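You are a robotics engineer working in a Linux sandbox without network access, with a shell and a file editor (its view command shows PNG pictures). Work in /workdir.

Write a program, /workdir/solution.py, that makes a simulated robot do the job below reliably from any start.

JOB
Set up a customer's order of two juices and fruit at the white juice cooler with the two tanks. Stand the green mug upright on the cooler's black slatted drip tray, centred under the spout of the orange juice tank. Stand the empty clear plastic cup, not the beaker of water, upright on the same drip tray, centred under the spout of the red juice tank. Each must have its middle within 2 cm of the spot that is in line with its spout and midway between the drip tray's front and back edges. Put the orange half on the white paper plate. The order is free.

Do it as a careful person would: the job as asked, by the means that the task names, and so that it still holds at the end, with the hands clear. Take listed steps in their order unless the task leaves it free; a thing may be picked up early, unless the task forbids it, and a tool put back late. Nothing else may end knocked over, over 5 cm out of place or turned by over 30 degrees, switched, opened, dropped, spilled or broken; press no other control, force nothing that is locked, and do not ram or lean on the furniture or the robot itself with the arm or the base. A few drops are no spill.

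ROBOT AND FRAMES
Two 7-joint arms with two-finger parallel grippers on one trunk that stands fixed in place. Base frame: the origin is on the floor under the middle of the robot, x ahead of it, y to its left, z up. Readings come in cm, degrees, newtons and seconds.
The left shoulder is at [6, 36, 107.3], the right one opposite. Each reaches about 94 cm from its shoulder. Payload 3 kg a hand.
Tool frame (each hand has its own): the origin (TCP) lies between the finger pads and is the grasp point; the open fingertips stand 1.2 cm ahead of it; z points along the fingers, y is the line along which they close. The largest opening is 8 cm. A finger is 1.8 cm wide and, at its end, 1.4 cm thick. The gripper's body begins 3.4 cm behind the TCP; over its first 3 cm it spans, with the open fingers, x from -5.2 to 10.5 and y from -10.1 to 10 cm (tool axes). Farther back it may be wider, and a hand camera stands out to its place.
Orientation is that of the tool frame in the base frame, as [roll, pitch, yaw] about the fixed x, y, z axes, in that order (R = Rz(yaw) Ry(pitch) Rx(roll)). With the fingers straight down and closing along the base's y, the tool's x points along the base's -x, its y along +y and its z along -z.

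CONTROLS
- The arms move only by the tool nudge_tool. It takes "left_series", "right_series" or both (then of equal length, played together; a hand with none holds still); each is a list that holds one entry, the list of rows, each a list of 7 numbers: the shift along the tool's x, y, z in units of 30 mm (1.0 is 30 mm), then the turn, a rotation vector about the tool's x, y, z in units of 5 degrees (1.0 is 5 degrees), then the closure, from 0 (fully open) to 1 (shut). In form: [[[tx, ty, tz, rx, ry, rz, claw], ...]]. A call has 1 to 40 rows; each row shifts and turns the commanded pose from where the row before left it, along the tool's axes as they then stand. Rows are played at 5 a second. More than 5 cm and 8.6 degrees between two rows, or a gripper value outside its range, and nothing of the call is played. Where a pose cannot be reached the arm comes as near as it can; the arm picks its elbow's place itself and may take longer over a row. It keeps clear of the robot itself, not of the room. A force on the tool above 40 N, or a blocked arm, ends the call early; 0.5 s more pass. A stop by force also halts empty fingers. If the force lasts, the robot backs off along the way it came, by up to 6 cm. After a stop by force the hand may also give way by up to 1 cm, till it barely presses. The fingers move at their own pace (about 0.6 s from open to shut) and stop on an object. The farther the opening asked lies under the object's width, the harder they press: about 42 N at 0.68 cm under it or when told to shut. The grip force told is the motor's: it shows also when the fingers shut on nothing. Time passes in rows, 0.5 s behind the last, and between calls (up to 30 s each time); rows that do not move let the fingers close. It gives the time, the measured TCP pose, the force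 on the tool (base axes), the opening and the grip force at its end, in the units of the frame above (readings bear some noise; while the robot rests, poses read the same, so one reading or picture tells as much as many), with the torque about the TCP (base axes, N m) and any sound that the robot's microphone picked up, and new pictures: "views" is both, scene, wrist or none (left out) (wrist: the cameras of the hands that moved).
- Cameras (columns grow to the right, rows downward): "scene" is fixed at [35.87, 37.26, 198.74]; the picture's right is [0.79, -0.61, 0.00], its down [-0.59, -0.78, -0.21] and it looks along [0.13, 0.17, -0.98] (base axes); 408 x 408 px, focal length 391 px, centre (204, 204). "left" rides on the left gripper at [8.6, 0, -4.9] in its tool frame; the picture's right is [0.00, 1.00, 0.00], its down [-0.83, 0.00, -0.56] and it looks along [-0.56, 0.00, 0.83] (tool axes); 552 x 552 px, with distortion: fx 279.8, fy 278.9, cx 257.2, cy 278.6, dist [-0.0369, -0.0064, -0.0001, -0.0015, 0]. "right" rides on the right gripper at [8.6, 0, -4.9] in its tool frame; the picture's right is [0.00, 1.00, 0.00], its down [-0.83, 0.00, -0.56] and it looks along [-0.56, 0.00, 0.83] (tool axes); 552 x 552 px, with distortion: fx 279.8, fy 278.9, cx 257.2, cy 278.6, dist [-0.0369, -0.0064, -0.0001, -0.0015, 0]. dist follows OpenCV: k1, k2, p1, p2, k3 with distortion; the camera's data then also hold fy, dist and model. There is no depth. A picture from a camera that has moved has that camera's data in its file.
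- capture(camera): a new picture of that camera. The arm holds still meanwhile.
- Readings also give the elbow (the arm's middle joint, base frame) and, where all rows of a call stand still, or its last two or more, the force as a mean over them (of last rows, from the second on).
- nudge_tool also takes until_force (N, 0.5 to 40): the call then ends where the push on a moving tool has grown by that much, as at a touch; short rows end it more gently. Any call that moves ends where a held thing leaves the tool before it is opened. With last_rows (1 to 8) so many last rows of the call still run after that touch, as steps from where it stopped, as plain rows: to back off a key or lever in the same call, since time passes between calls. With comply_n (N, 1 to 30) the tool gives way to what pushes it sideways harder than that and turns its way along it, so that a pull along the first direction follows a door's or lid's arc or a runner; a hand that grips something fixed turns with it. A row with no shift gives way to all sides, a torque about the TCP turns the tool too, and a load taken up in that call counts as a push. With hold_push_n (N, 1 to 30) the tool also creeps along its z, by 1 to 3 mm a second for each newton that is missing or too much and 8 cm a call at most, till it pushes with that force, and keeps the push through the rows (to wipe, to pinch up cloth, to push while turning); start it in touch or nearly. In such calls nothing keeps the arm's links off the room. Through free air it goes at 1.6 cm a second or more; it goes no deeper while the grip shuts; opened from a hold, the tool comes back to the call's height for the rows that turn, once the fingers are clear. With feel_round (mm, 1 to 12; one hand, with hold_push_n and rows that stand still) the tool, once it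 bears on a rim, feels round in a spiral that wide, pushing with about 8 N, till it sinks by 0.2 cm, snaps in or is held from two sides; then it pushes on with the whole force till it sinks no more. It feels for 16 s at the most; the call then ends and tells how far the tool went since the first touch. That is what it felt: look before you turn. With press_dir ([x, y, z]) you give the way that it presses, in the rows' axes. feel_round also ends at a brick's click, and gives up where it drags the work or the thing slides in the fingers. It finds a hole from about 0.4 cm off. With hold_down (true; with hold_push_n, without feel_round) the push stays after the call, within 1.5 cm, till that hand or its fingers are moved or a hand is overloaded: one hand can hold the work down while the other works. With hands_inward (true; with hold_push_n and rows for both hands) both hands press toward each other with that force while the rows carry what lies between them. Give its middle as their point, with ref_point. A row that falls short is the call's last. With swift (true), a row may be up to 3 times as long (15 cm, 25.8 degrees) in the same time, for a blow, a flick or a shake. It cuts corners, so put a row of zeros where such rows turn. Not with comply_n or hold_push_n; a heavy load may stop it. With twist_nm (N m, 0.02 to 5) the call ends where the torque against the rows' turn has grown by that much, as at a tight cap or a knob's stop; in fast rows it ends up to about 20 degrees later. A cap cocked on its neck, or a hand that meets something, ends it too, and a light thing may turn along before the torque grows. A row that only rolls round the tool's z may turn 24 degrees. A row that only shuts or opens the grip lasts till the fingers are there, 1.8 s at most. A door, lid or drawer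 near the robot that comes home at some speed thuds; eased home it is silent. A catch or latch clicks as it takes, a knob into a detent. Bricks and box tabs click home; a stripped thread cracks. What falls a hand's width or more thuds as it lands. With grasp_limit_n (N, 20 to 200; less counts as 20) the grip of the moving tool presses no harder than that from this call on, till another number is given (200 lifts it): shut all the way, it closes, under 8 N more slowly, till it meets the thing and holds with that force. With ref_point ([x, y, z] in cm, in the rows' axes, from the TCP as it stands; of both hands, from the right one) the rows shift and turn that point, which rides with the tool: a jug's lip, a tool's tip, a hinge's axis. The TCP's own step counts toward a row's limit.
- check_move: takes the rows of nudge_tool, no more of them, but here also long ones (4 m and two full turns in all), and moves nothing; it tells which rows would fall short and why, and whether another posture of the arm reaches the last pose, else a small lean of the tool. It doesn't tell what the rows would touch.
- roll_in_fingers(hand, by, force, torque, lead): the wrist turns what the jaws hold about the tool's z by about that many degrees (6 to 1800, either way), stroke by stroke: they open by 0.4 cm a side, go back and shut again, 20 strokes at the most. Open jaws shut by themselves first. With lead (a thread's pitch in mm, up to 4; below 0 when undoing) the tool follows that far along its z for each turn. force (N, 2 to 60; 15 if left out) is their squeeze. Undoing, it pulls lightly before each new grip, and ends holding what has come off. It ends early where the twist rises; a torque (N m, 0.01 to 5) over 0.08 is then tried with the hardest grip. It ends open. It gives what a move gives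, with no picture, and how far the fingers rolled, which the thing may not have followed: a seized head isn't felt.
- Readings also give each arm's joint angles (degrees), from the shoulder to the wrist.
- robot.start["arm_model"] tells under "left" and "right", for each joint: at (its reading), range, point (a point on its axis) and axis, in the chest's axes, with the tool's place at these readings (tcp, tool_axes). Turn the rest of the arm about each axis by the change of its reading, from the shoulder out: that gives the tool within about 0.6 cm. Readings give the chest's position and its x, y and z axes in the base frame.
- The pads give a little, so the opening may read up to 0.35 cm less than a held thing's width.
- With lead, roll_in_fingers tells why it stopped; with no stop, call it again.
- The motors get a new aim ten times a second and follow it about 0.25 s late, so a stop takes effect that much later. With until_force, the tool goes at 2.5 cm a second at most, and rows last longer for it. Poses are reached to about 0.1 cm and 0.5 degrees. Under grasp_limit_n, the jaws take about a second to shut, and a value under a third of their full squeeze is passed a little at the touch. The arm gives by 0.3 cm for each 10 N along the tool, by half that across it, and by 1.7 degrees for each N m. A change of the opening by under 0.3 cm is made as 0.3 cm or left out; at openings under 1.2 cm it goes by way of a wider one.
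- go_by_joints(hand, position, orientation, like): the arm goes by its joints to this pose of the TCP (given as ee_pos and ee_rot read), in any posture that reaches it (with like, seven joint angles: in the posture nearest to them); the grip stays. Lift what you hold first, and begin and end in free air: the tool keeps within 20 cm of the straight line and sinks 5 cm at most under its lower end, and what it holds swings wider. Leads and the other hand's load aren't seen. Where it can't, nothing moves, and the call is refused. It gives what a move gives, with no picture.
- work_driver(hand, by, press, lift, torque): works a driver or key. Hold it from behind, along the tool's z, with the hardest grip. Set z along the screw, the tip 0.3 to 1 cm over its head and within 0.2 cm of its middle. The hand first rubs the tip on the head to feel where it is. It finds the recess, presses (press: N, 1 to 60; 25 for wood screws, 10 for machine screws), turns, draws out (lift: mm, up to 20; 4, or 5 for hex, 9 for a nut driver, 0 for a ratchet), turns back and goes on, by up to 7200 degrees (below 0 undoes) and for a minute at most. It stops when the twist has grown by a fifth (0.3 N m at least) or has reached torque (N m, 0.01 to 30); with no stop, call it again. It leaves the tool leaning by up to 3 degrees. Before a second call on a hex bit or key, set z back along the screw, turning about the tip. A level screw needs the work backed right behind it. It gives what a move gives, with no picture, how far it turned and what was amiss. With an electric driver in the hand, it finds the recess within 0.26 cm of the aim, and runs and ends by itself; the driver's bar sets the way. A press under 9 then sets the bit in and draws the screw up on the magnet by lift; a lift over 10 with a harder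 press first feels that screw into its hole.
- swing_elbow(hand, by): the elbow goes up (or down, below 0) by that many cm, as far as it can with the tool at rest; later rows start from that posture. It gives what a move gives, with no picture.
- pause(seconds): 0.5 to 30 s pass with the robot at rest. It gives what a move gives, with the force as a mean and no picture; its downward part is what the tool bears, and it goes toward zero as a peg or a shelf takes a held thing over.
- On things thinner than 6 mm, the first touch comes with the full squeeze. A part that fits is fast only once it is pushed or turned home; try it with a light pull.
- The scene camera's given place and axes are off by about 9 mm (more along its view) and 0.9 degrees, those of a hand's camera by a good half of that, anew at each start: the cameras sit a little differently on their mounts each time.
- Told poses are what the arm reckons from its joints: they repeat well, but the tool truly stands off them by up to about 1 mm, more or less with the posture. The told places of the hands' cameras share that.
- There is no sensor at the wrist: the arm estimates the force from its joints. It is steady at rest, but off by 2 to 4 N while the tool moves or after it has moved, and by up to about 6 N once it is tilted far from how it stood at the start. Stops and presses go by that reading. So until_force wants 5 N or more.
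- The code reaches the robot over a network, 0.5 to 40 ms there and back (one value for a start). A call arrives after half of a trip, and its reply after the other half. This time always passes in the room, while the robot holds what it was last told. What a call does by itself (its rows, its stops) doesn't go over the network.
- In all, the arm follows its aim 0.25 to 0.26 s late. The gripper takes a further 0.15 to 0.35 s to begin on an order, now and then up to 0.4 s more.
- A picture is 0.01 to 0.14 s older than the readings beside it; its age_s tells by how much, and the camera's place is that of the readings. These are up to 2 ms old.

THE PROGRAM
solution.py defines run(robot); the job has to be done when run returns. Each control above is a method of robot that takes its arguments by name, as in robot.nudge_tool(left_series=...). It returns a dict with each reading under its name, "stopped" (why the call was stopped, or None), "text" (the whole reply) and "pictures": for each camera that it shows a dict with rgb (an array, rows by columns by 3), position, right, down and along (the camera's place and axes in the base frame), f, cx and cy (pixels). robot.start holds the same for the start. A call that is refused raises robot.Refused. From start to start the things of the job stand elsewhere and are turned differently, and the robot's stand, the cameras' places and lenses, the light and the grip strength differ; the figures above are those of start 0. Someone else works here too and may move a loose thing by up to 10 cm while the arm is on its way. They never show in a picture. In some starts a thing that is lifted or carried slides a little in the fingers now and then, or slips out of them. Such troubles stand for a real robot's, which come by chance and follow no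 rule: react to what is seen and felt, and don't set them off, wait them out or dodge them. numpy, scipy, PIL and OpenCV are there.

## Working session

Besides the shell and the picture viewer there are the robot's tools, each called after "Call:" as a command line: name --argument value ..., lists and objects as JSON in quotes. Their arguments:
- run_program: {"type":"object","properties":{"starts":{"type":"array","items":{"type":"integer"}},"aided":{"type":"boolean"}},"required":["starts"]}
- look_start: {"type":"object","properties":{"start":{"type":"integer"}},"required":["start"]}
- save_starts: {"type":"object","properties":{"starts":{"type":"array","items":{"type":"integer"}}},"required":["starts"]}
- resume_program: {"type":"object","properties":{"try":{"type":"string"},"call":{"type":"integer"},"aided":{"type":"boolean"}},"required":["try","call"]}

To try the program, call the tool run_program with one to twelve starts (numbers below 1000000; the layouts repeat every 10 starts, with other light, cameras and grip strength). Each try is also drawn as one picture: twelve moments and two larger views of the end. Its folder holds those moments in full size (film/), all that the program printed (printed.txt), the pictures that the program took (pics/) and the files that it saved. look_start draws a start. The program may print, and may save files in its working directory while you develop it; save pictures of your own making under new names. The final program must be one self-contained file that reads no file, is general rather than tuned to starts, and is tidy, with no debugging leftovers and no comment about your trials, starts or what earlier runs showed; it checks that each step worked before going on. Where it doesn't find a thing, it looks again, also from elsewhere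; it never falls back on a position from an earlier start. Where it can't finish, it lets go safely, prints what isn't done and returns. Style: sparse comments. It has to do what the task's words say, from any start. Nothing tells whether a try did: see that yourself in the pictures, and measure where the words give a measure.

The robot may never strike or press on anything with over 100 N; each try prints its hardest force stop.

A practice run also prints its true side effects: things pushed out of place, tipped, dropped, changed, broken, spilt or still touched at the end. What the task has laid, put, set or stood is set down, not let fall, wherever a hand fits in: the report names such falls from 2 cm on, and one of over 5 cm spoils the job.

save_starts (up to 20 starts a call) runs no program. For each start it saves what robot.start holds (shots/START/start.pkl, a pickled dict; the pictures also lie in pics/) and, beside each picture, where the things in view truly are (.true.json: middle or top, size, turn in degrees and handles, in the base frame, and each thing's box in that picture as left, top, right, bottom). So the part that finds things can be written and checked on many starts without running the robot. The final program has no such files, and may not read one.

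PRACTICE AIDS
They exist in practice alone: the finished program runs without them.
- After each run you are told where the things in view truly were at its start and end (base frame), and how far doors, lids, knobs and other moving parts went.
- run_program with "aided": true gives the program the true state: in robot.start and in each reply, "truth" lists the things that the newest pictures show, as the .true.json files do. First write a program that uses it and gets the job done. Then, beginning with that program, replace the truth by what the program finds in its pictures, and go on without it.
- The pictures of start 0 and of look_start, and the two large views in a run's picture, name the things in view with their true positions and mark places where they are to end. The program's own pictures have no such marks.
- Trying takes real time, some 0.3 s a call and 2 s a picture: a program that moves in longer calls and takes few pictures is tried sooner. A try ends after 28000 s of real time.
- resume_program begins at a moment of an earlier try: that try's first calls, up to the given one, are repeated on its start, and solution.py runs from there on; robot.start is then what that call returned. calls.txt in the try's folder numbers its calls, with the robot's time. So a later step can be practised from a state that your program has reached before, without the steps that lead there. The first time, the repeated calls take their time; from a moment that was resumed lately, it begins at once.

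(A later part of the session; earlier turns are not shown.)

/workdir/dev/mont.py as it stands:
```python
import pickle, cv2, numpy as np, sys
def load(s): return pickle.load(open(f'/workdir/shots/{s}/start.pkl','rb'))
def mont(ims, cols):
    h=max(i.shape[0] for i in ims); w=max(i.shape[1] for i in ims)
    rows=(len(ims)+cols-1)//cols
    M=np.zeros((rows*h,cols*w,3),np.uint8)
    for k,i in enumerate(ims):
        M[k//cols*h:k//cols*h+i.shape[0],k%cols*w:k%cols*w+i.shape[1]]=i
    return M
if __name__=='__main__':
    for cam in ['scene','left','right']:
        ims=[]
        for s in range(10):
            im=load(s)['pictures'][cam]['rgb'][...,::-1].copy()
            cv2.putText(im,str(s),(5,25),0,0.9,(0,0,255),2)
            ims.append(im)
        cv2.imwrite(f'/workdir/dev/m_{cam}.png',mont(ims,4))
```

View /workdir/dev/m_scene.png

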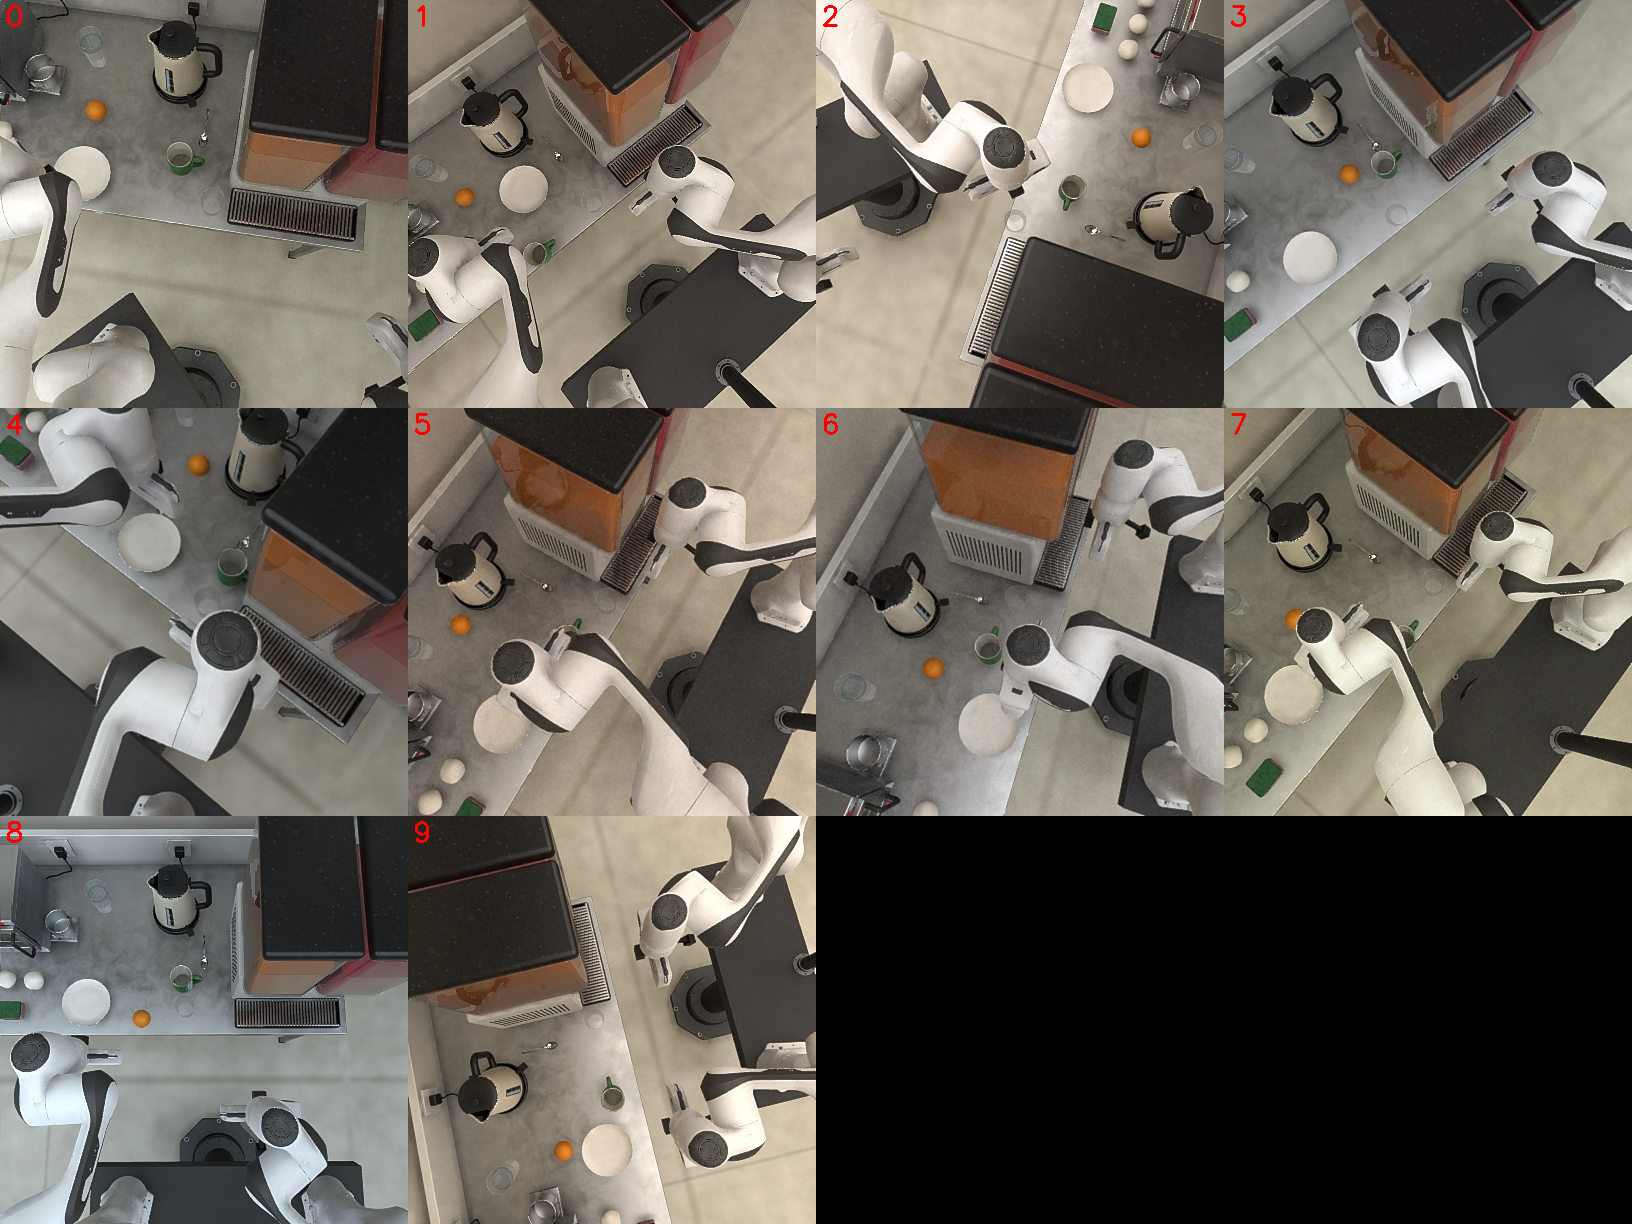

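View /workdir/dev/m_left.png

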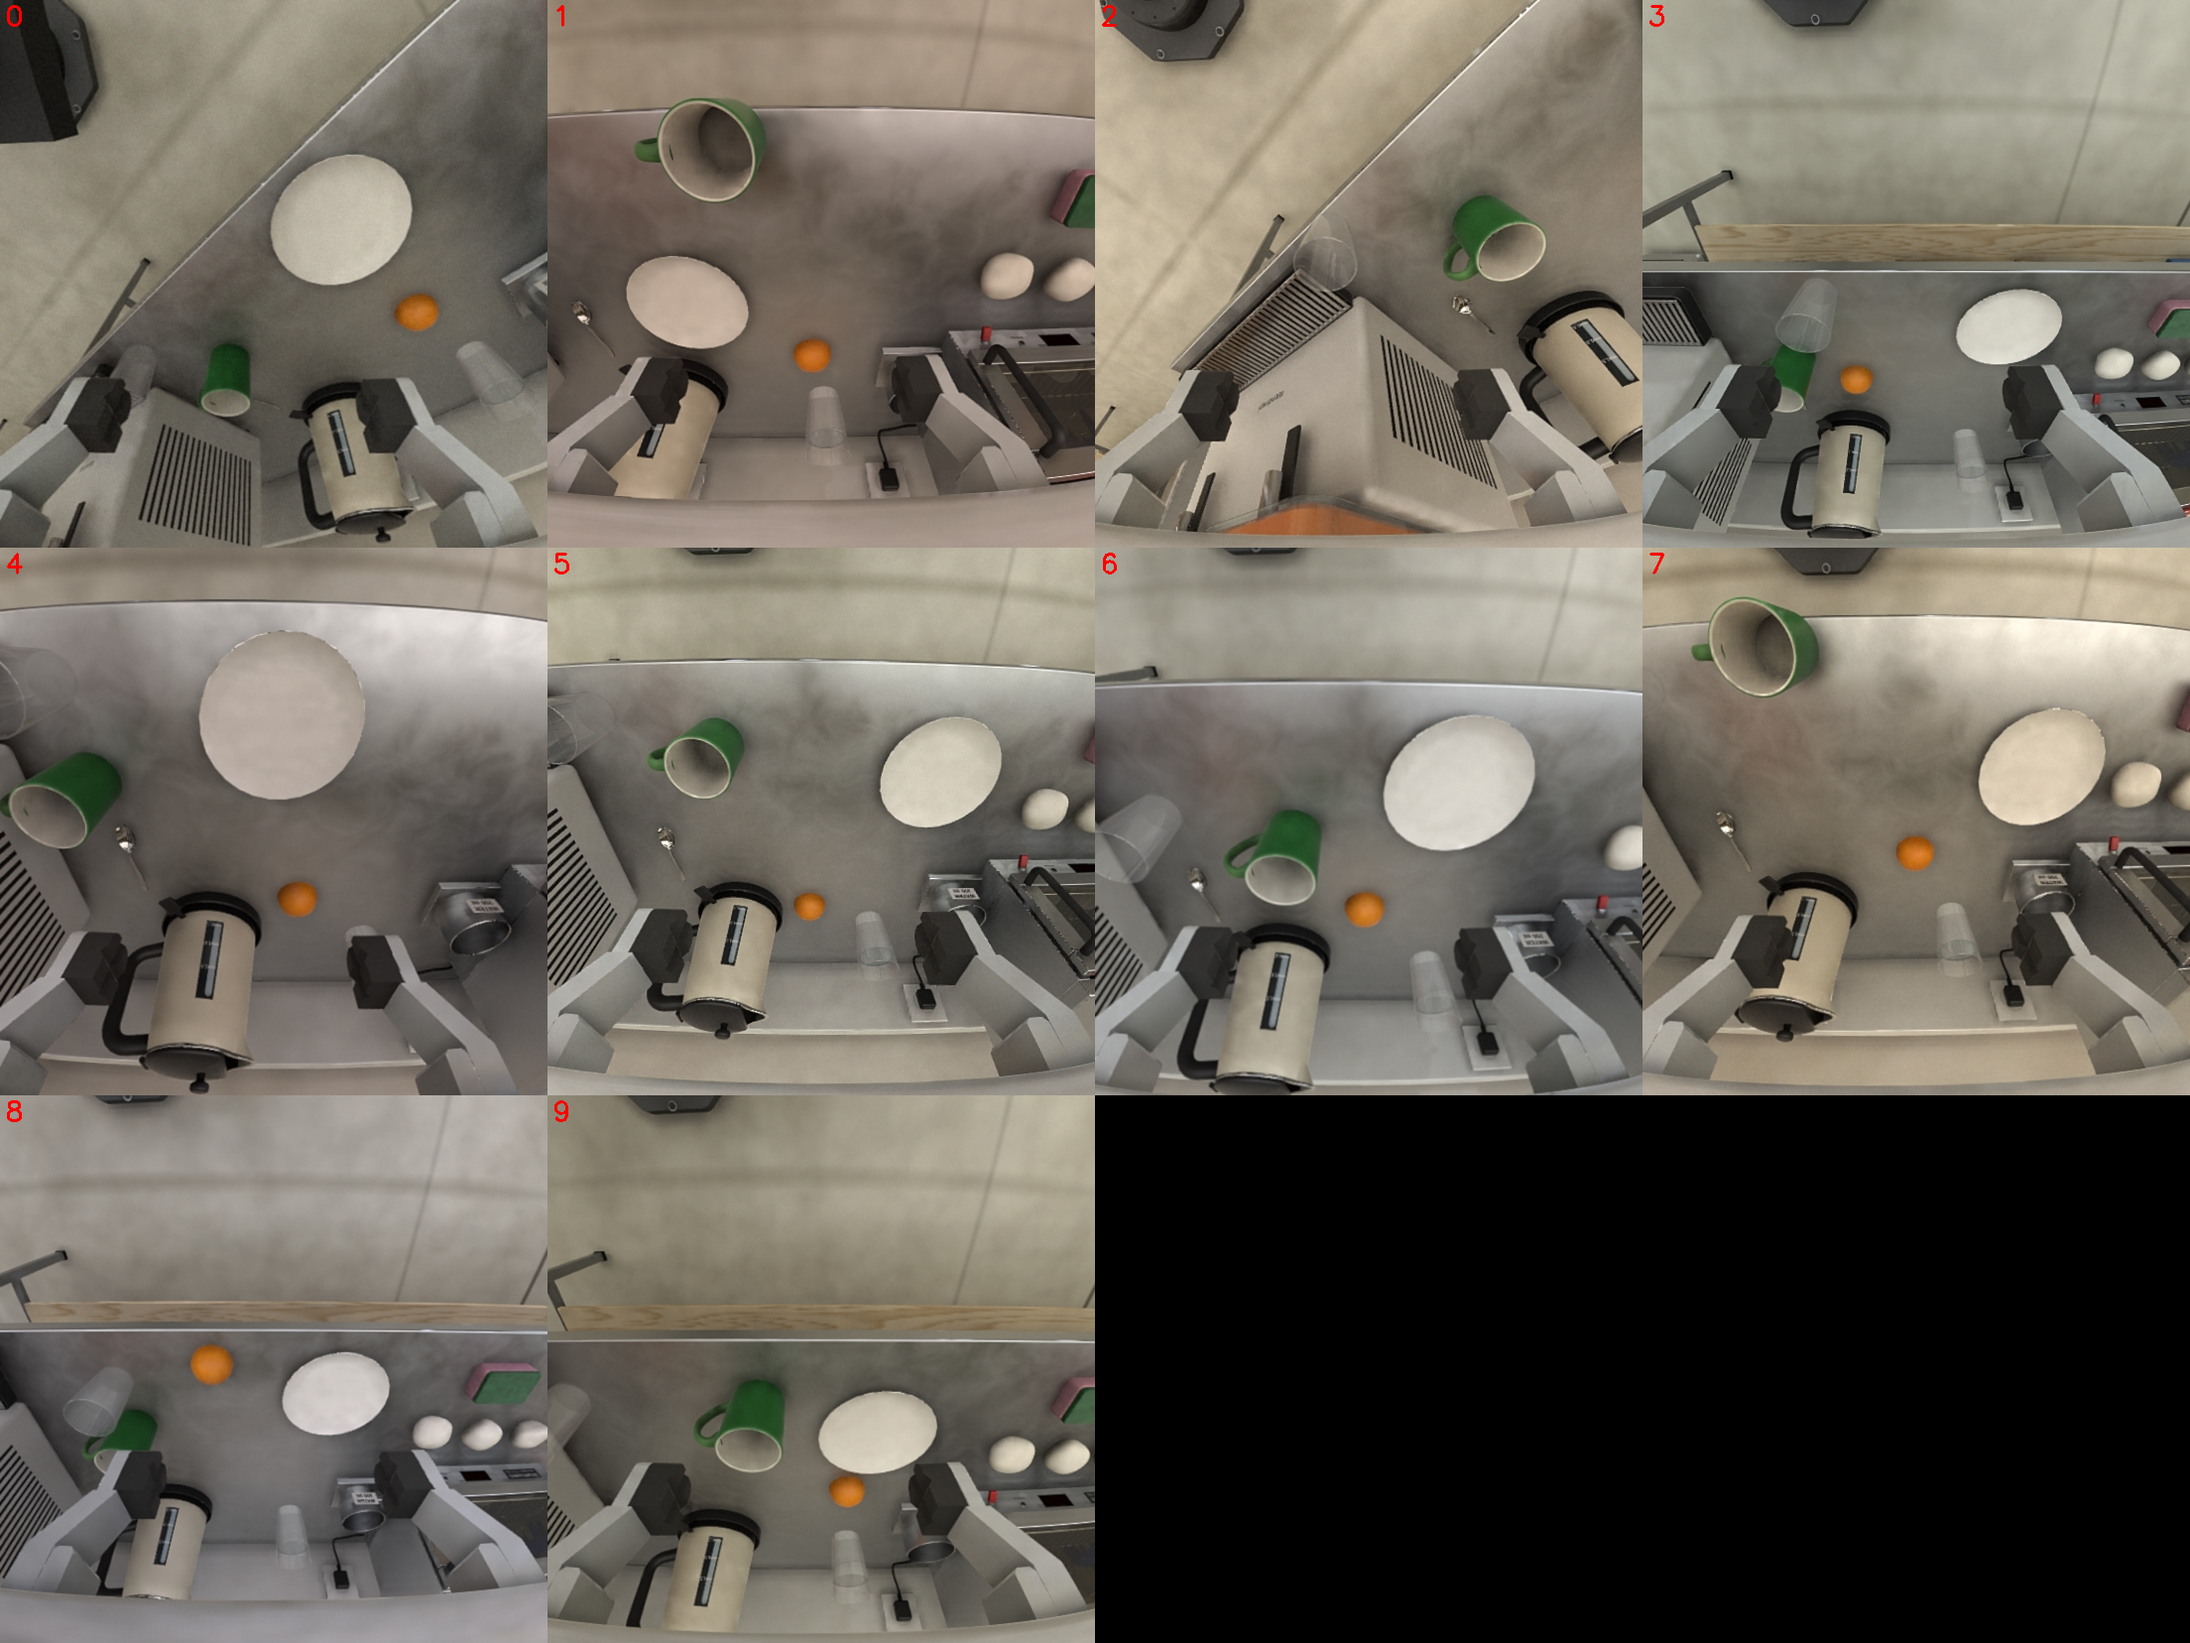

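View /workdir/dev/m_right.png

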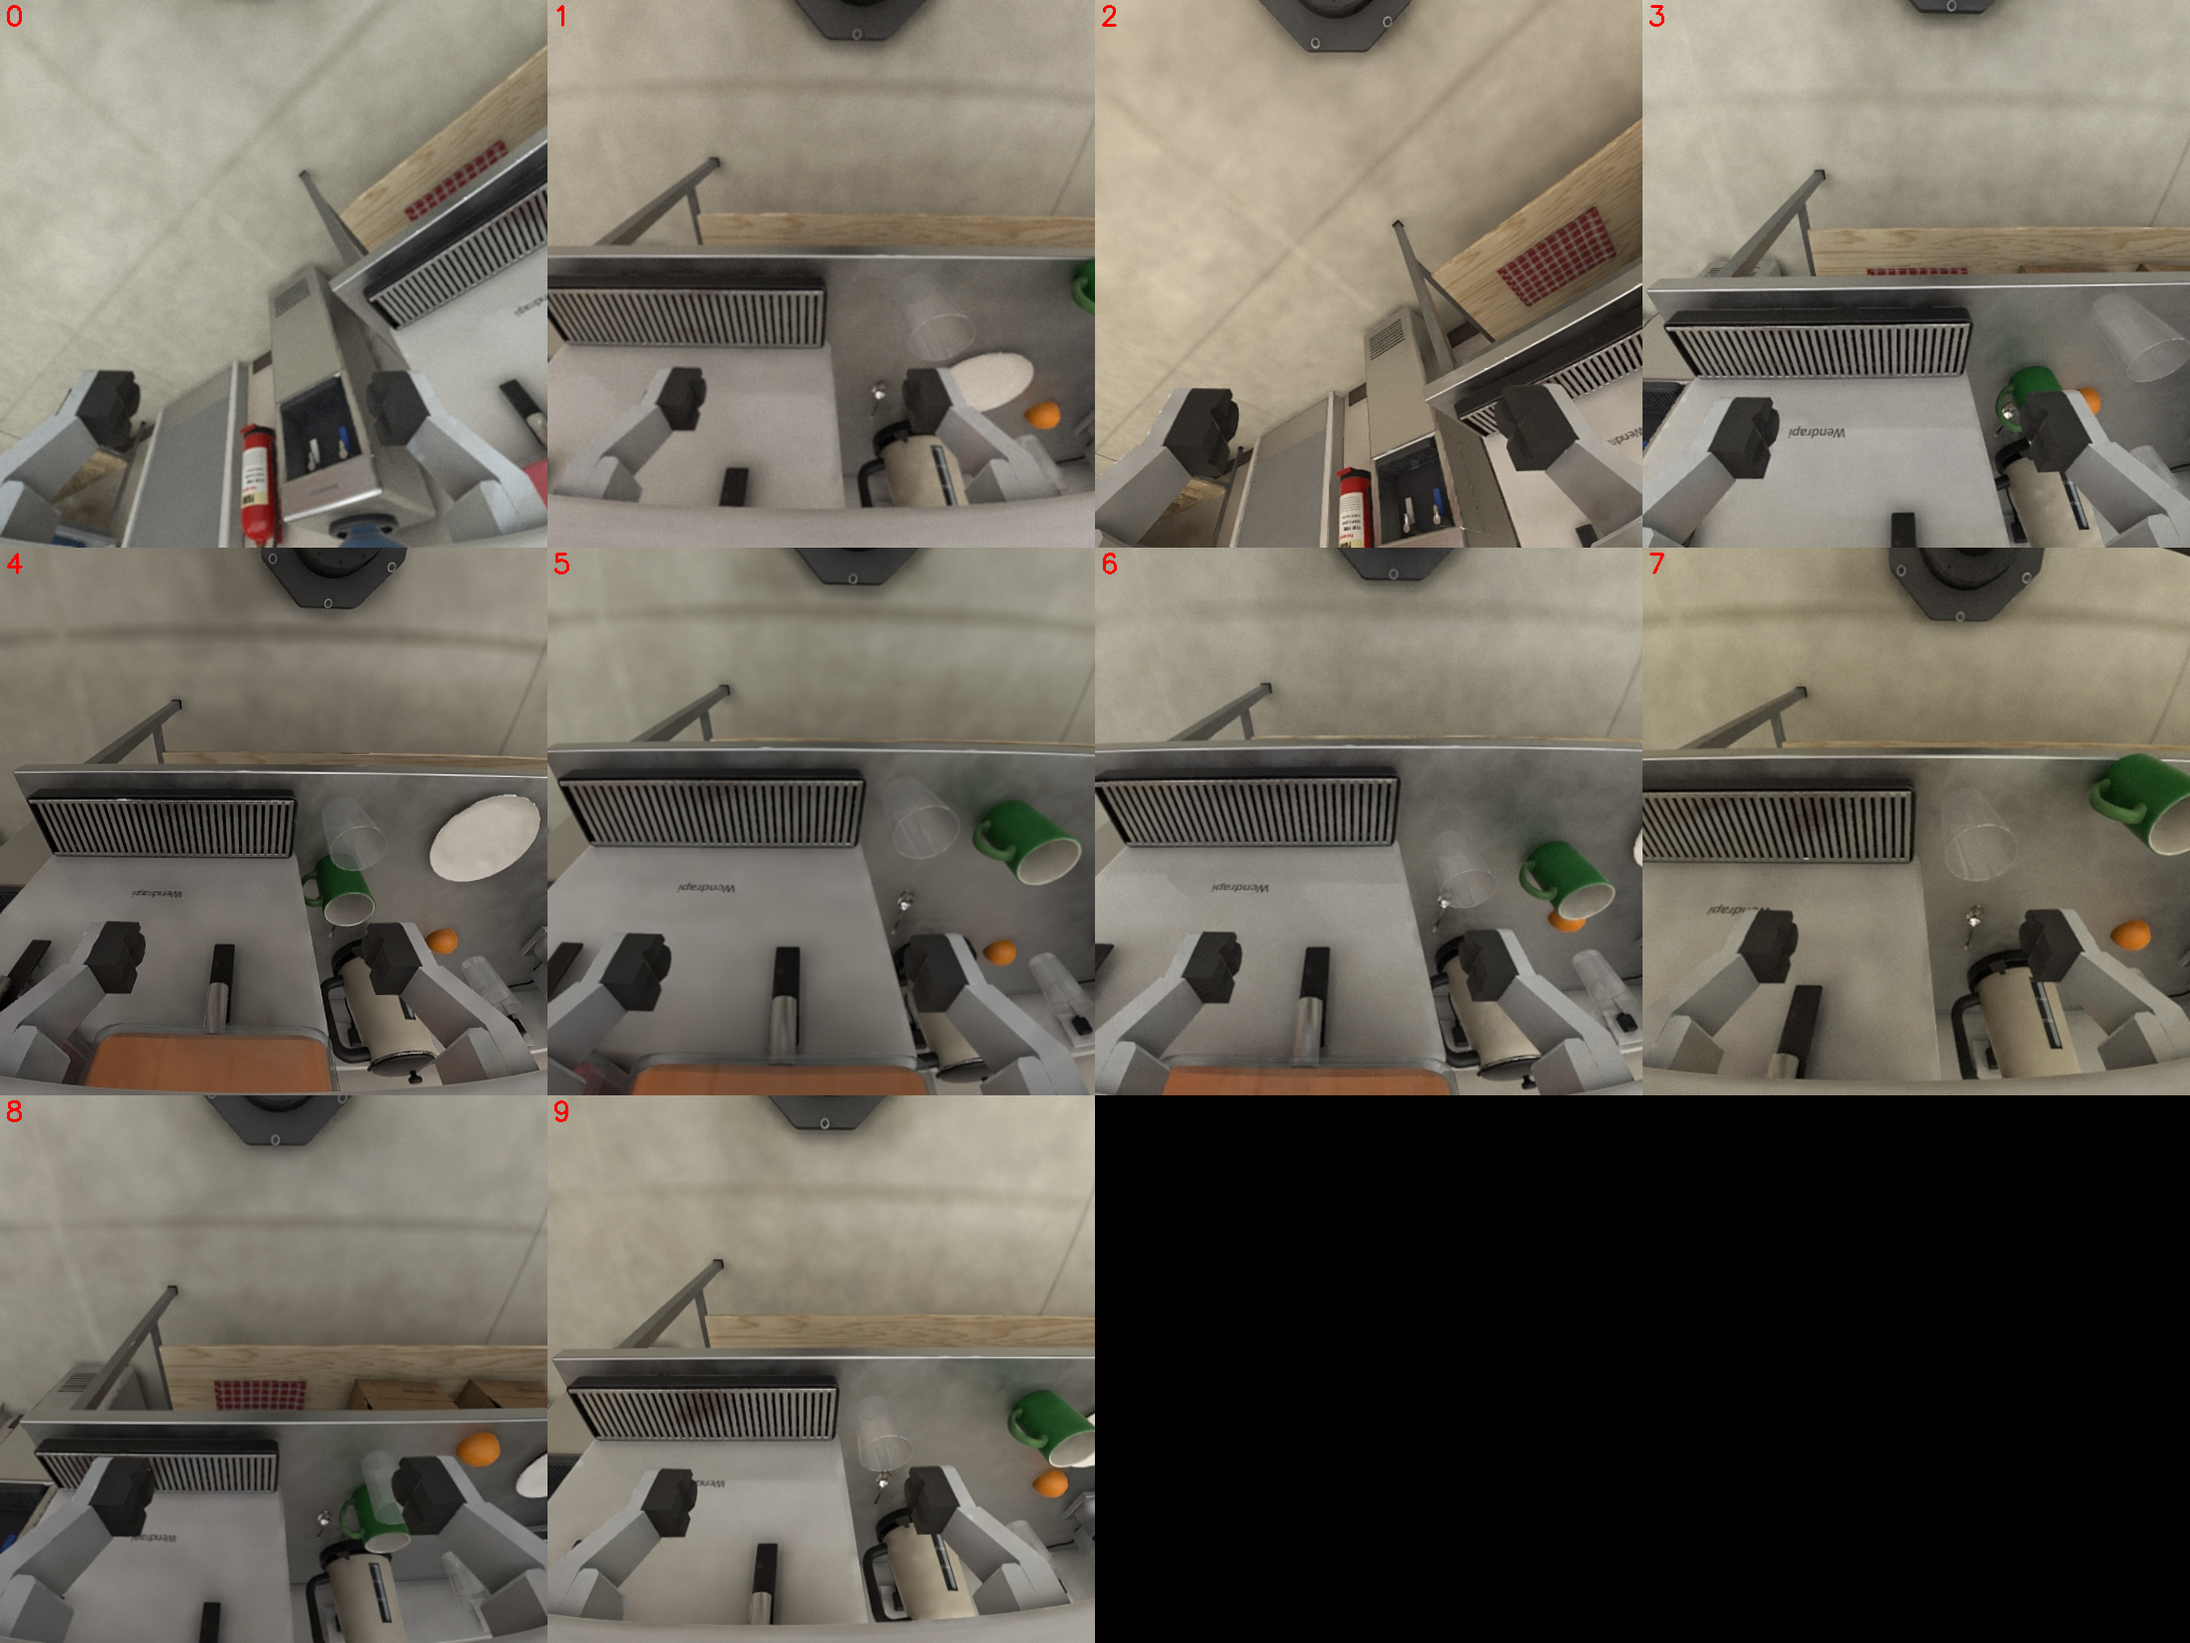

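```bash
cd /workdir; cat > dev/tab.py <<'E'
import json,sys,numpy as np
from mont import load
def truth(s):
    T={}
    for c in ['scene','left','right']:
        for t in json.load(open(f'/workdir/shots/{s}/pics/000_{c}.true.json'))['things']: T[t['name']]=t
    return T
if __name__=='__main__':
  for s in range(20):
    T=truth(s); d=load(s)
    L=T.get('left juice cooler drip tray'); R=T.get('right juice cooler drip tray')
    l=np.array(L['top']); r=np.array(R['top']) if R else None
    yaw=np.radians(L['yaw']+90); ax=np.array([np.cos(yaw),np.sin(yaw)]); ay=np.array([-ax[1],ax[0]])
    o=(l+r)[:2]/2
    def c(p): p=np.array(p); q=p[:2]-o; return '(%5.1f %5.1f %5.1f)'%(q@ax,q@ay,p[2])
    print(s,'yaw',L['yaw']+90,'L',l,'R',r,'robot',c([0,0,0]),'chest',d['chest position'], 'LH',d['left_ee_pos'],'RH',d['right_ee_pos'])
    print('    ',' '.join(f"{k.split()[0]}{c(T[k]['centre'])} y{T[k]['yaw']-L['yaw']:.0f} {T[k]['size']}" for k in ['mug','clear drink cup','orange half','paper plate'] if k in T))
    if s in(1,4,5): print('    ',[(k,c(v['centre']),c(v['pivot'])) for k,v in T.items() if 'paddle' in k], list(T))
E
cd dev; python3 tab.py
```

```text
0 yaw 45.0 L [62.6 45.6 84.2] R [76.7 31.5 84.2] robot (-76.5  22.0   0.0) chest [0.0, -0.0, 107.3] LH [19.24, 75.83, 109.97] RH [58.98, 3.07, 114.69]
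     mug( 11.4  33.8  84.7) y0 [11.6, 7.8, 9.5] clear( -0.6  24.1  84.8) y82 [7.4, 7.2, 9.5] orange( 25.2  65.9  81.7) y-46 [6.8, 6.8, 3.4] paper(  3.4  65.5  80.9) y-40 [18.0, 17.5, 1.8]
1 yaw 0.0 L [ 61.5 -22.   84.2] R [ 61.5 -42.   84.2] robot (-61.5  32.0   0.0) chest [0.0, 0.02, 107.28] LH [61.45, 32.21, 107.76] RH [45.83, -15.84, 105.08]
     mug( -4.5  55.4  84.7) y0 [11.6, 7.8, 9.5] clear( -2.4  31.3  84.8) y9 [7.4, 7.2, 9.5] orange( 30.4  66.5  81.7) y-44 [6.8, 6.8, 3.4] paper( 18.4  47.7  80.9) y78 [18.0, 17.5, 1.8]
     [('left juice cooler paddle', '(  4.0  10.0 103.6)', '(  4.3  10.0 107.3)'), ('right juice cooler paddle', '(  4.0 -10.0 103.6)', '(  4.3 -10.0 107.3)')] ['mug', 'left juice cooler drip tray', 'clear drink cup', 'right juice cooler drip tray', 'orange half', 'paper plate', 'left juice cooler paddle', 'right juice cooler paddle', 'pau bun']
2 yaw 45.0 L [62.6 45.6 84.2] R [76.7 31.5 84.2] robot (-76.5  22.0   0.0) chest [-0.01, 0.02, 107.3] LH [41.37, 54.77, 111.58] RH [40.88, 3.88, 105.15]
     mug(  9.1  38.1  84.7) y0 [11.6, 7.8, 9.5] clear( -4.6  23.9  84.8) y88 [7.4, 7.2, 9.5] orange( 26.6  65.3  81.7) y212 [6.8, 6.8, 3.4] paper(  3.7  76.0  80.9) y133 [18.0, 17.5, 1.8]
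3 yaw 0.0 L [ 71.5 -17.   84.2] R [ 71.5 -37.   84.2] robot (-71.5  27.0   0.0) chest [-0.0, 0.01, 107.27] LH [49.06, 24.67, 110.81] RH [51.84, -17.36, 104.56]
     mug( 12.1  30.3  84.7) y0 [11.6, 7.8, 9.5] clear( -3.5  39.1  84.8) y101 [7.4, 7.2, 9.5] orange( 18.7  43.2  81.7) y78 [6.8, 6.8, 3.4] paper(  3.9  70.8  80.9) y163 [18.0, 17.5, 1.8]
4 yaw 0.0 L [ 56.5 -27.   84.2] R [ 56.5 -47.   84.2] robot (-56.5  37.0   0.0) chest [0.0, -0.01, 107.32] LH [61.43, 10.95, 108.08] RH [42.22, -23.9, 112.39]
     mug( 11.0  25.8  84.7) y0 [11.6, 7.8, 9.5] clear( -0.8  26.4  84.8) y178 [7.4, 7.2, 9.5] orange( 32.6  55.7  81.7) y73 [6.8, 6.8, 3.4] paper(  4.0  51.3  80.9) y263 [18.0, 17.5, 1.8]
     [('left juice cooler paddle', '(  4.0  10.0 103.6)', '(  4.3  10.0 107.3)'), ('right juice cooler paddle', '(  4.0 -10.0 103.6)', '(  4.3 -10.0 107.3)')] ['mug', 'left juice cooler drip tray', 'clear drink cup', 'right juice cooler drip tray', 'orange half', 'paper plate', 'left juice cooler paddle', 'right juice cooler paddle', 'kettle lid', 'teaspoon', 'kettle switch', 'kettle']
5 yaw 0.0 L [ 56.5 -17.   84.2] R [ 56.5 -37.   84.2] robot (-56.5  27.0   0.0) chest [0.01, -0.0, 107.29] LH [55.06, 27.38, 114.96] RH [45.73, -16.22, 109.99]
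     mug(  3.3  40.0  84.7) y0 [11.6, 7.8, 9.5] clear( -1.1  25.0  84.8) y-13 [7.4, 7.2, 9.5] orange( 38.2  55.6  81.7) y203 [6.8, 6.8, 3.4] paper(  7.8  74.7  80.9) y219 [18.0, 17.5, 1.8]
     [('left juice cooler paddle', '(  4.1  10.0 103.6)', '(  4.3  10.0 107.3)'), ('right juice cooler paddle', '(  4.1 -10.0 103.6)', '(  4.3 -10.0 107.3)')] ['mug', 'left juice cooler drip tray', 'clear drink cup', 'right juice cooler drip tray', 'orange half', 'paper plate', 'left juice cooler paddle', 'right juice cooler paddle']
6 yaw 0.0 L [ 56.5 -17.   84.2] R [ 56.5 -37.   84.2] robot (-56.5  27.0   0.0) chest [-0.02, 0.0, 107.3] LH [54.41, 26.29, 106.57] RH [46.4, -14.06, 109.27]
     mug( 11.4  44.1  84.7) y0 [11.6, 7.8, 9.5] clear(  8.3  28.2  84.8) y-86 [7.4, 7.2, 9.5] orange( 26.9  56.0  81.7) y75 [6.8, 6.8, 3.4] paper(  4.4  66.5  80.9) y194 [18.0, 17.5, 1.8]
7 yaw 0.0 L [ 46.5 -27.   84.2] R [ 46.5 -47.   84.2] robot (-46.5  37.0   0.0) chest [0.0, 0.0, 107.29] LH [49.98, 21.14, 113.46] RH [36.05, -19.62, 105.64]
     mug( -4.4  43.4  84.7) y0 [11.6, 7.8, 9.5] clear( -0.7  25.3  84.8) y263 [7.4, 7.2, 9.5] orange( 26.8  61.0  81.7) y117 [6.8, 6.8, 3.4] paper( 11.2  78.7  80.9) y188 [18.0, 17.5, 1.8]
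8 yaw 0.0 L [ 71.5 -12.   84.2] R [ 71.5 -32.   84.2] robot (-71.5  22.0   0.0) chest [-0.0, -0.02, 107.3] LH [54.47, 38.95, 112.34] RH [40.6, -5.99, 106.56]
     mug( 12.2  36.3  84.7) y0 [11.6, 7.8, 9.5] clear(  1.9  36.9  84.8) y6 [7.4, 7.2, 9.5] orange( -1.4  53.4  81.7) y122 [6.8, 6.8, 3.4] paper(  4.6  73.9  80.9) y42 [18.0, 17.5, 1.8]
9 yaw 0.0 L [ 66.5 -12.   84.2] R [ 66.5 -32.   84.2] robot (-66.5  22.0   0.0) chest [-0.0, -0.0, 107.3] LH [51.48, 37.04, 106.16] RH [47.77, -8.47, 108.76]
     mug(  2.3  51.1  84.7) y0 [11.6, 7.8, 9.5] clear(  2.2  25.1  84.8) y101 [7.4, 7.2, 9.5] orange( 24.0  67.5  81.7) y-34 [6.8, 6.8, 3.4] paper(  8.6  70.6  80.9) y2 [18.0, 17.5, 1.8]
10 yaw 45.0 L [62.6 45.6 84.2] R [76.7 31.5 84.2] robot (-76.5  22.0   0.0) chest [0.0, 0.01, 107.29] LH [36.19, 55.43, 109.71] RH [33.4, 3.79, 112.02]
     mug( 11.4  33.8  84.7) y0 [11.6, 7.8, 9.5] clear( -0.6  24.1  84.8) y82 [7.4, 7.2, 9.5] orange( 25.2  65.9  81.7) y-46 [6.8, 6.8, 3.4] paper(  3.4  65.5  80.9) y-40 [18.0, 17.5, 1.8]
11 yaw 0.0 L [ 61.5 -22.   84.2] R [ 61.5 -42.   84.2] robot (-61.5  32.0   0.0) chest [0.01, -0.02, 107.3] LH [52.37, 23.91, 104.36] RH [51.63, -20.72, 109.4]
     mug( -4.5  55.4  84.7) y0 [11.6, 7.8, 9.5] clear( -2.4  31.3  84.8) y9 [7.4, 7.2, 9.5] orange( 30.4  66.5  81.7) y-44 [6.8, 6.8, 3.4] paper( 18.4  47.7  80.9) y78 [18.0, 17.5, 1.8]
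12 yaw 45.0 L [62.6 45.6 84.2] R [76.7 31.5 84.2] robot (-76.5  22.0   0.0) chest [0.0, -0.0, 107.3] LH [38.22, 42.58, 111.8] RH [33.34, 3.85, 114.28]
     mug(  9.1  38.1  84.7) y0 [11.6, 7.8, 9.5] clear( -4.6  23.9  84.8) y88 [7.4, 7.2, 9.5] orange( 26.6  65.3  81.7) y212 [6.8, 6.8, 3.4] paper(  3.7  76.0  80.9) y133 [18.0, 17.5, 1.8]
13 yaw 0.0 L [ 71.5 -17.   84.2] R [ 71.5 -37.   84.2] robot (-71.5  27.0   0.0) chest [0.0, -0.02, 107.3] LH [48.91, 18.15, 110.16] RH [47.78, -22.34, 107.23]
     mug( 12.1  30.3  84.7) y0 [11.6, 7.8, 9.5] clear( -3.5  39.1  84.8) y101 [7.4, 7.2, 9.5] orange( 18.7  43.2  81.7) y78 [6.8, 6.8, 3.4] paper(  3.9  70.8  80.9) y163 [18.0, 17.5, 1.8]
14 yaw 0.0 L [ 56.5 -27.   84.2] R [ 56.5 -47.   84.2] robot (-56.5  37.0   0.0) chest [0.01, 0.01, 107.3] LH [40.58, 6.42, 110.38] RH [50.3, -25.53, 104.87]
     mug( 11.0  25.8  84.7) y0 [11.6, 7.8, 9.5] clear( -0.8  26.4  84.8) y178 [7.4, 7.2, 9.5] orange( 32.6  55.7  81.7) y73 [6.8, 6.8, 3.4] paper(  4.0  51.3  80.9) y263 [18.0, 17.5, 1.8]
15 yaw 0.0 L [ 56.5 -17.   84.2] R [ 56.5 -37.   84.2] robot (-56.5  27.0   0.0) chest [-0.0, -0.0, 107.3] LH [51.87, 23.5, 110.15] RH [44.54, -19.22, 106.89]
     mug(  3.3  40.0  84.7) y0 [11.6, 7.8, 9.5] clear( -1.1  25.0  84.8) y-13 [7.4, 7.2, 9.5] orange( 38.2  55.6  81.7) y203 [6.8, 6.8, 3.4] paper(  7.8  74.7  80.9) y219 [18.0, 17.5, 1.8]
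16 yaw 0.0 L [ 56.5 -17.   84.2] R [ 56.5 -37.   84.2] robot (-56.5  27.0   0.0) chest [0.0, -0.03, 107.3] LH [59.98, 35.1, 110.12] RH [45.24, -17.56, 105.7]
     mug( 11.4  44.1  84.7) y0 [11.6, 7.8, 9.5] clear(  8.3  28.2  84.8) y-86 [7.4, 7.2, 9.5] orange( 26.9  56.0  81.7) y75 [6.8, 6.8, 3.4] paper(  4.4  66.5  80.9) y194 [18.0, 17.5, 1.8]
17 yaw 0.0 L [ 46.5 -27.   84.2] R [ 46.5 -47.   84.2] robot (-46.5  37.0   0.0) chest [-0.01, 0.0, 107.29] LH [59.96, 23.78, 111.82] RH [38.48, -14.35, 112.14]
     mug( -4.4  43.4  84.7) y0 [11.6, 7.8, 9.5] clear( -0.7  25.3  84.8) y263 [7.4, 7.2, 9.5] orange( 26.8  61.0  81.7) y117 [6.8, 6.8, 3.4] paper( 11.2  78.7  80.9) y188 [18.0, 17.5, 1.8]
18 yaw 0.0 L [ 71.5 -12.   84.2] R [ 71.5 -32.   84.2] robot (-71.5  22.0   0.0) chest [-0.0, -0.01, 107.3] LH [45.88, 26.75, 106.43] RH [52.08, -16.32, 113.79]
     mug( 12.2  36.3  84.7) y0 [11.6, 7.8, 9.5] clear(  1.9  36.9  84.8) y6 [7.4, 7.2, 9.5] orange( -1.4  53.4  81.7) y122 [6.8, 6.8, 3.4] paper(  4.6  73.9  80.9) y42 [18.0, 17.5, 1.8]
19 yaw 0.0 L [ 66.5 -12.   84.2] R [ 66.5 -32.   84.2] robot (-66.5  22.0   0.0) chest [-0.01, 0.02, 107.31] LH [46.07, 31.35, 107.04] RH [46.63, -13.34, 105.26]
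     mug(  2.3  51.1  84.7) y0 [11.6, 7.8, 9.5] clear(  2.2  25.1  84.8) y101 [7.4, 7.2, 9.5] orange( 24.0  67.5  81.7) y-34 [6.8, 6.8, 3.4] paper(  8.6  70.6  80.9) y2 [18.0, 17.5, 1.8]
```

```bash
cd /workdir/dev; cat > cams.py <<'E'
from mont import load
import numpy as np
from scipy.spatial.transform import Rotation as Ro
np.set_printoptions(precision=2,suppress=True,linewidth=200)
for s in range(20):
    d=load(s)
    for h in ['left']:
        p=d['pictures'][h]; R=Ro.from_euler('xyz',d[h+'_ee_rot'],degrees=True).as_matrix()
        print(s,h,R.T@(p['position']-d[h+'_ee_pos']),R.T@p['along'],R.T@p['right'],p['rgb'].shape,p['f'],p['cx'],p['cy'],p.get('model'),p.get('dist'), '| scene',d['pictures']['scene']['position'],d['pictures']['scene']['f'],d['pictures']['scene'].get('dist'))
for s in range(10):
    d=load(s); print(s,d['left_joint angles'],d['right_joint angles'])
E
python3 cams.py
```

```text
0 left [ 8.5  -0.04 -4.88] [-0.56  0.    0.83] [ 0.  1. -0.] (552, 552, 3) 279.8 257.2 278.6 radial [-0.04 -0.01 -0.   -0.    0.  ] | scene [ 35.87  37.26 198.74] 391.1 None
1 left [ 8.72 -0.02 -4.88] [-0.56 -0.    0.83] [0. 1. 0.] (552, 552, 3) 279.8 257.2 278.6 radial [-0.04 -0.01 -0.   -0.    0.  ] | scene [ 39.46   4.87 190.62] 305.2 None
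2 left [ 8.71  0.04 -4.87] [-0.56 -0.    0.83] [-0.  1.  0.] (552, 552, 3) 279.8 257.2 278.6 radial [-0.04 -0.01 -0.   -0.    0.  ] | scene [ 56.27  49.62 196.57] 345.2 None
3 left [ 8.73  0.08 -4.9 ] [-0.56 -0.    0.83] [-0.  1. -0.] (552, 552, 3) 279.8 257.2 278.6 radial [-0.04 -0.01 -0.   -0.    0.  ] | scene [ 56.55   8.22 194.16] 330.5 None
4 left [ 8.6  -0.11 -4.89] [-0.56  0.    0.83] [0. 1. 0.] (552, 552, 3) 279.8 257.2 278.6 radial [-0.04 -0.01 -0.   -0.    0.  ] | scene [ 35.59 -26.37 184.46] 385.3 None
5 left [ 8.66  0.09 -4.89] [-0.56  0.    0.83] [-0.  1. -0.] (552, 552, 3) 279.8 257.2 278.6 radial [-0.04 -0.01 -0.   -0.    0.  ] | scene [ 39.47  23.89 196.48] 355.5 None
6 left [ 8.6  -0.11 -4.92] [-0.56 -0.    0.83] [0. 1. 0.] (552, 552, 3) 279.8 257.2 278.6 radial [-0.04 -0.01 -0.   -0.    0.  ] | scene [ 51.6   39.98 186.56] 337.0 None
7 left [ 8.48 -0.05 -4.88] [-0.56  0.    0.83] [ 0.  1. -0.] (552, 552, 3) 279.8 257.2 278.6 radial [-0.04 -0.01 -0.   -0.    0.  ] | scene [ 24.85  18.85 229.57] 480.3 None
8 left [ 8.66 -0.12 -4.89] [-0.56  0.    0.83] [ 0.  1. -0.] (552, 552, 3) 279.8 257.2 278.6 radial [-0.04 -0.01 -0.   -0.    0.  ] | scene [ 50.73   7.73 196.31] 315.4 None
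9 left [ 8.61  0.16 -4.89] [-0.56 -0.    0.83] [-0.  1.  0.] (552, 552, 3) 279.8 257.2 278.6 radial [-0.04 -0.01 -0.   -0.    0.  ] | scene [ 64.08  15.31 196.52] 308.6 None
10 left [ 8.48 -0.08 -4.88] [-0.56 -0.    0.83] [-0.  1. -0.] (552, 552, 3) 279.8 257.2 278.6 radial [-0.04 -0.01 -0.   -0.    0.  ] | scene [ 39.65  39.09 194.16] 365.1 None
11 left [ 8.67 -0.12 -4.89] [-0.56  0.    0.83] [0. 1. 0.] (552, 552, 3) 279.8 257.2 278.6 radial [-0.04 -0.01 -0.   -0.    0.  ] | scene [ 52.36  -9.34 193.58] 374.0 None
12 left [ 8.65  0.16 -4.87] [-0.56 -0.    0.83] [-0.  1.  0.] (552, 552, 3) 279.8 257.2 278.6 radial [-0.04 -0.01 -0.   -0.    0.  ] | scene [ 43.57  25.65 193.79] 363.3 None
13 left [ 8.66 -0.14 -4.9 ] [-0.56 -0.    0.83] [-0.  1.  0.] (552, 552, 3) 279.8 257.2 278.6 radial [-0.04 -0.01 -0.   -0.    0.  ] | scene [ 39.74 -15.3  188.2 ] 338.8 None
14 left [ 8.5  -0.09 -4.89] [-0.56 -0.    0.83] [0. 1. 0.] (552, 552, 3) 279.8 257.2 278.6 radial [-0.04 -0.01 -0.   -0.    0.  ] | scene [ 48.74  -3.5  222.9 ] 487.8 None
15 left [ 8.69 -0.06 -4.89] [-0.56  0.    0.83] [0. 1. 0.] (552, 552, 3) 279.8 257.2 278.6 radial [-0.04 -0.01 -0.   -0.    0.  ] | scene [ 45.72   2.54 199.33] 339.5 None
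16 left [ 8.46  0.05 -4.87] [-0.56  0.    0.83] [-0.  1. -0.] (552, 552, 3) 279.8 257.2 278.6 radial [-0.04 -0.01 -0.   -0.    0.  ] | scene [ 31.6  -29.44 222.18] 535.1 None
17 left [ 8.59 -0.1  -4.9 ] [-0.56  0.    0.83] [-0.  1. -0.] (552, 552, 3) 279.8 257.2 278.6 radial [-0.04 -0.01 -0.   -0.    0.  ] | scene [ 42.14  12.47 232.22] 437.8 None
18 left [ 8.72  0.1  -4.88] [-0.56 -0.    0.83] [-0.  1. -0.] (552, 552, 3) 279.8 257.2 278.6 radial [-0.04 -0.01 -0.   -0.    0.  ] | scene [ 49.59  17.79 195.29] 337.3 None
19 left [ 8.67  0.11 -4.88] [-0.56 -0.    0.83] [-0.  1.  0.] (552, 552, 3) 279.8 257.2 278.6 radial [-0.04 -0.01 -0.   -0.    0.  ] | scene [ 41.38  23.82 191.83] 314.9 None
0 [-57.8, -24.2, -12.6, 138.7, -5.6, 65.1, -66.9] [32.0, 18.4, 5.4, 82.8, -1.8, 78.9, 37.4]
1 [2.6, 1.1, 1.3, 116.2, 0.0, 62.7, 3.9] [17.4, -16.2, 9.1, 139.2, 3.0, 56.9, 24.5]
2 [-25.7, -27.8, -1.9, 139.9, -1.0, 67.9, -27.1] [44.1, -1.9, 4.7, 123.8, 0.2, 58.1, 48.7]
3 [6.9, -19.5, 7.2, 133.6, 2.6, 65.7, 12.6] [16.2, -7.4, 5.8, 131.1, 0.9, 56.2, 21.4]
4 [19.7, 10.1, 4.9, 104.1, -1.0, 65.9, 25.0] [12.3, -31.7, 5.3, 141.6, 3.0, 70.0, 15.8]
5 [4.5, -11.2, 5.1, 119.4, 1.0, 71.7, 9.3] [17.9, -19.5, 7.9, 134.9, 2.9, 64.5, 24.0]
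6 [5.7, -8.8, 5.4, 129.4, 0.9, 59.3, 10.5] [18.5, -16.3, 9.4, 132.9, 2.9, 63.2, 26.1]
7 [8.2, -17.0, 9.5, 127.3, 2.9, 69.5, 16.3] [22.8, -36.8, 5.5, 155.3, 3.8, 61.4, 25.4]
8 [-2.7, -12.8, -0.7, 125.0, -0.2, 67.7, -3.3] [31.1, -15.1, 9.4, 135.9, 2.8, 59.1, 38.7]
9 [-2.4, -15.2, 1.0, 136.8, 0.3, 58.4, -1.6] [27.9, -8.8, 5.3, 126.1, 0.9, 62.6, 32.8]
```

Call:
look_start --start 4

```text
time_s: 0.0
left_ee_pos: [61.43, 10.95, 108.08]
left_ee_rot: [180.0, 0.0, -180.0]
left_ft_force: [0.0, 0.0, 0.0]
left_torque: [0.0, 0.0, 0.0]
left_width: 8.0
left_finger_force: 0.1
left_joint angles: [19.7, 10.1, 4.9, 104.1, -1.0, 65.9, 25.0]
left_elbow: [18.58, 30.69, 137.01]
right_ee_pos: [42.22, -23.9, 112.39]
right_ee_rot: [-180.0, 0.0, -180.0]
right_ft_force: [0.0, 0.0, 0.0]
right_torque: [0.0, 0.0, 0.0]
right_width: 8.0
right_finger_force: 0.1
right_joint angles: [12.3, -31.7, 5.3, 141.6, 3.0, 70.0, 15.8]
right_elbow: [-3.61, -37.3, 138.5]
chest position: [0.0, -0.01, 107.32]
chest axes: [[1.0, 0.0, 0.0], [0.0, 1.0, 0.0], [0.0, 0.0, 1.0]]
pictures: runs/002_start4/pics/000_scene.png, runs/002_start4/pics/000_right.png, runs/002_start4/pics/000_left.png
```

```bash
cd /workdir; cat > dev/base.py <<'E'
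import numpy as np, cv2, pickle
from scipy.spatial.transform import Rotation as Rot
def rz(a): return Rot.from_euler('z',a,degrees=True).as_matrix()
def tool_rot(heading,tilt,roll=0):
    return rz(heading)@Rot.from_euler('y',180-tilt,degrees=True).as_matrix()@rz(roll)
class Bot:
    def __init__(s,robot):
        s.r=robot; s.st=robot.start; s.claw={'left':0,'right':0}; s.shots=[]
    def pose(s,h):
        return np.array(s.st[h+'_ee_pos']),Rot.from_euler('xyz',s.st[h+'_ee_rot'],degrees=True).as_matrix()
    def rows(s,h,way,step=4.0,turn=7.5):
        p,R=s.pose(h); rows=[]
        for q,Q in way:
            q=np.array(q,float); w=Rot.from_matrix(R.T@Q).as_rotvec()
            n=max(1,int(np.ceil(max(np.linalg.norm(q-p)/step,np.degrees(np.linalg.norm(w))/turn))))
            for i in range(n):
                Ri=R@Rot.from_rotvec(w*i/n).as_matrix()
                rows.append([*(Ri.T@(q-p)/n/3),*(np.degrees(w)/n/5),s.claw[h]])
            p,R=q,Q
        return [[float(v) for v in r] for r in rows]
    def move(s,h,way,step=4.0,**k):
        rows=s.rows(h,way,step)
        for i in range(0,len(rows),40):
            s.st=s.r.nudge_tool(**{h+'_series':[rows[i:i+40]]},**k)
            if s.st['stopped']: print('stopped',s.st['stopped']); break
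        p,R=s.pose(h); print(h,'at',p.round(2),'err',(p-way[-1][0]).round(2),np.degrees(Rot.from_matrix(R.T@way[-1][1]).magnitude()).round(1),s.st[h+'_joint angles'],'F',s.st[h+'_ft_force'],'t',s.st['time_s'])
    def grip(s,h,c,**k):
        s.claw[h]=c
        s.st=s.r.nudge_tool(**{h+'_series':[[[0,0,0,0,0,0,c]]*3]},**k)
        print('grip',s.st[h+'_width'],s.st[h+'_finger_force'],s.st['stopped'])
    def snap(s,c):
        o=s.r.capture(camera=c); p=dict(o['pictures'][c]); p['cam']=c
        p['st']={k:v for k,v in o.items() if k!='pictures'}
        s.shots.append(p); return p
    def save(s): pickle.dump(s.shots,open('shots.pkl','wb'))
E
cat dev/base.py > solution.py; cat >> solution.py <<'E'
def run(robot):
    b=Bot(robot)
    O=np.array([56.5,-27,0])
    print(b.snap('scene')['st'].keys())
    b.move('right',[(O+[-22,0,105],tool_rot(0,30))]); b.snap('right')
    b.move('right',[(O+[-20,0,105],tool_rot(0,55))]); b.snap('right')
    b.move('right',[(O+[-20,0,125],tool_rot(0,55))]); b.snap('right')
    b.move('right',[(O+[-20,-15,110],tool_rot(15,55))]); b.snap('right')
    b.move('left',[(O+[-5,45,112],tool_rot(-45,30)),(O+[-5,38,108],tool_rot(-80,55))]); b.snap('left')
    b.move('left',[(O+[-20,30,112],tool_rot(-90,55))]); b.snap('left')
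    b.move('right',[(O+[-20,0,108],tool_rot(0,0))]); b.snap('left')
    b.move('right',[(O+[-20,0,108],tool_rot(90,0))]); b.snap('left'); b.snap('scene')
    b.save()
E
```

```text
(no output)
```

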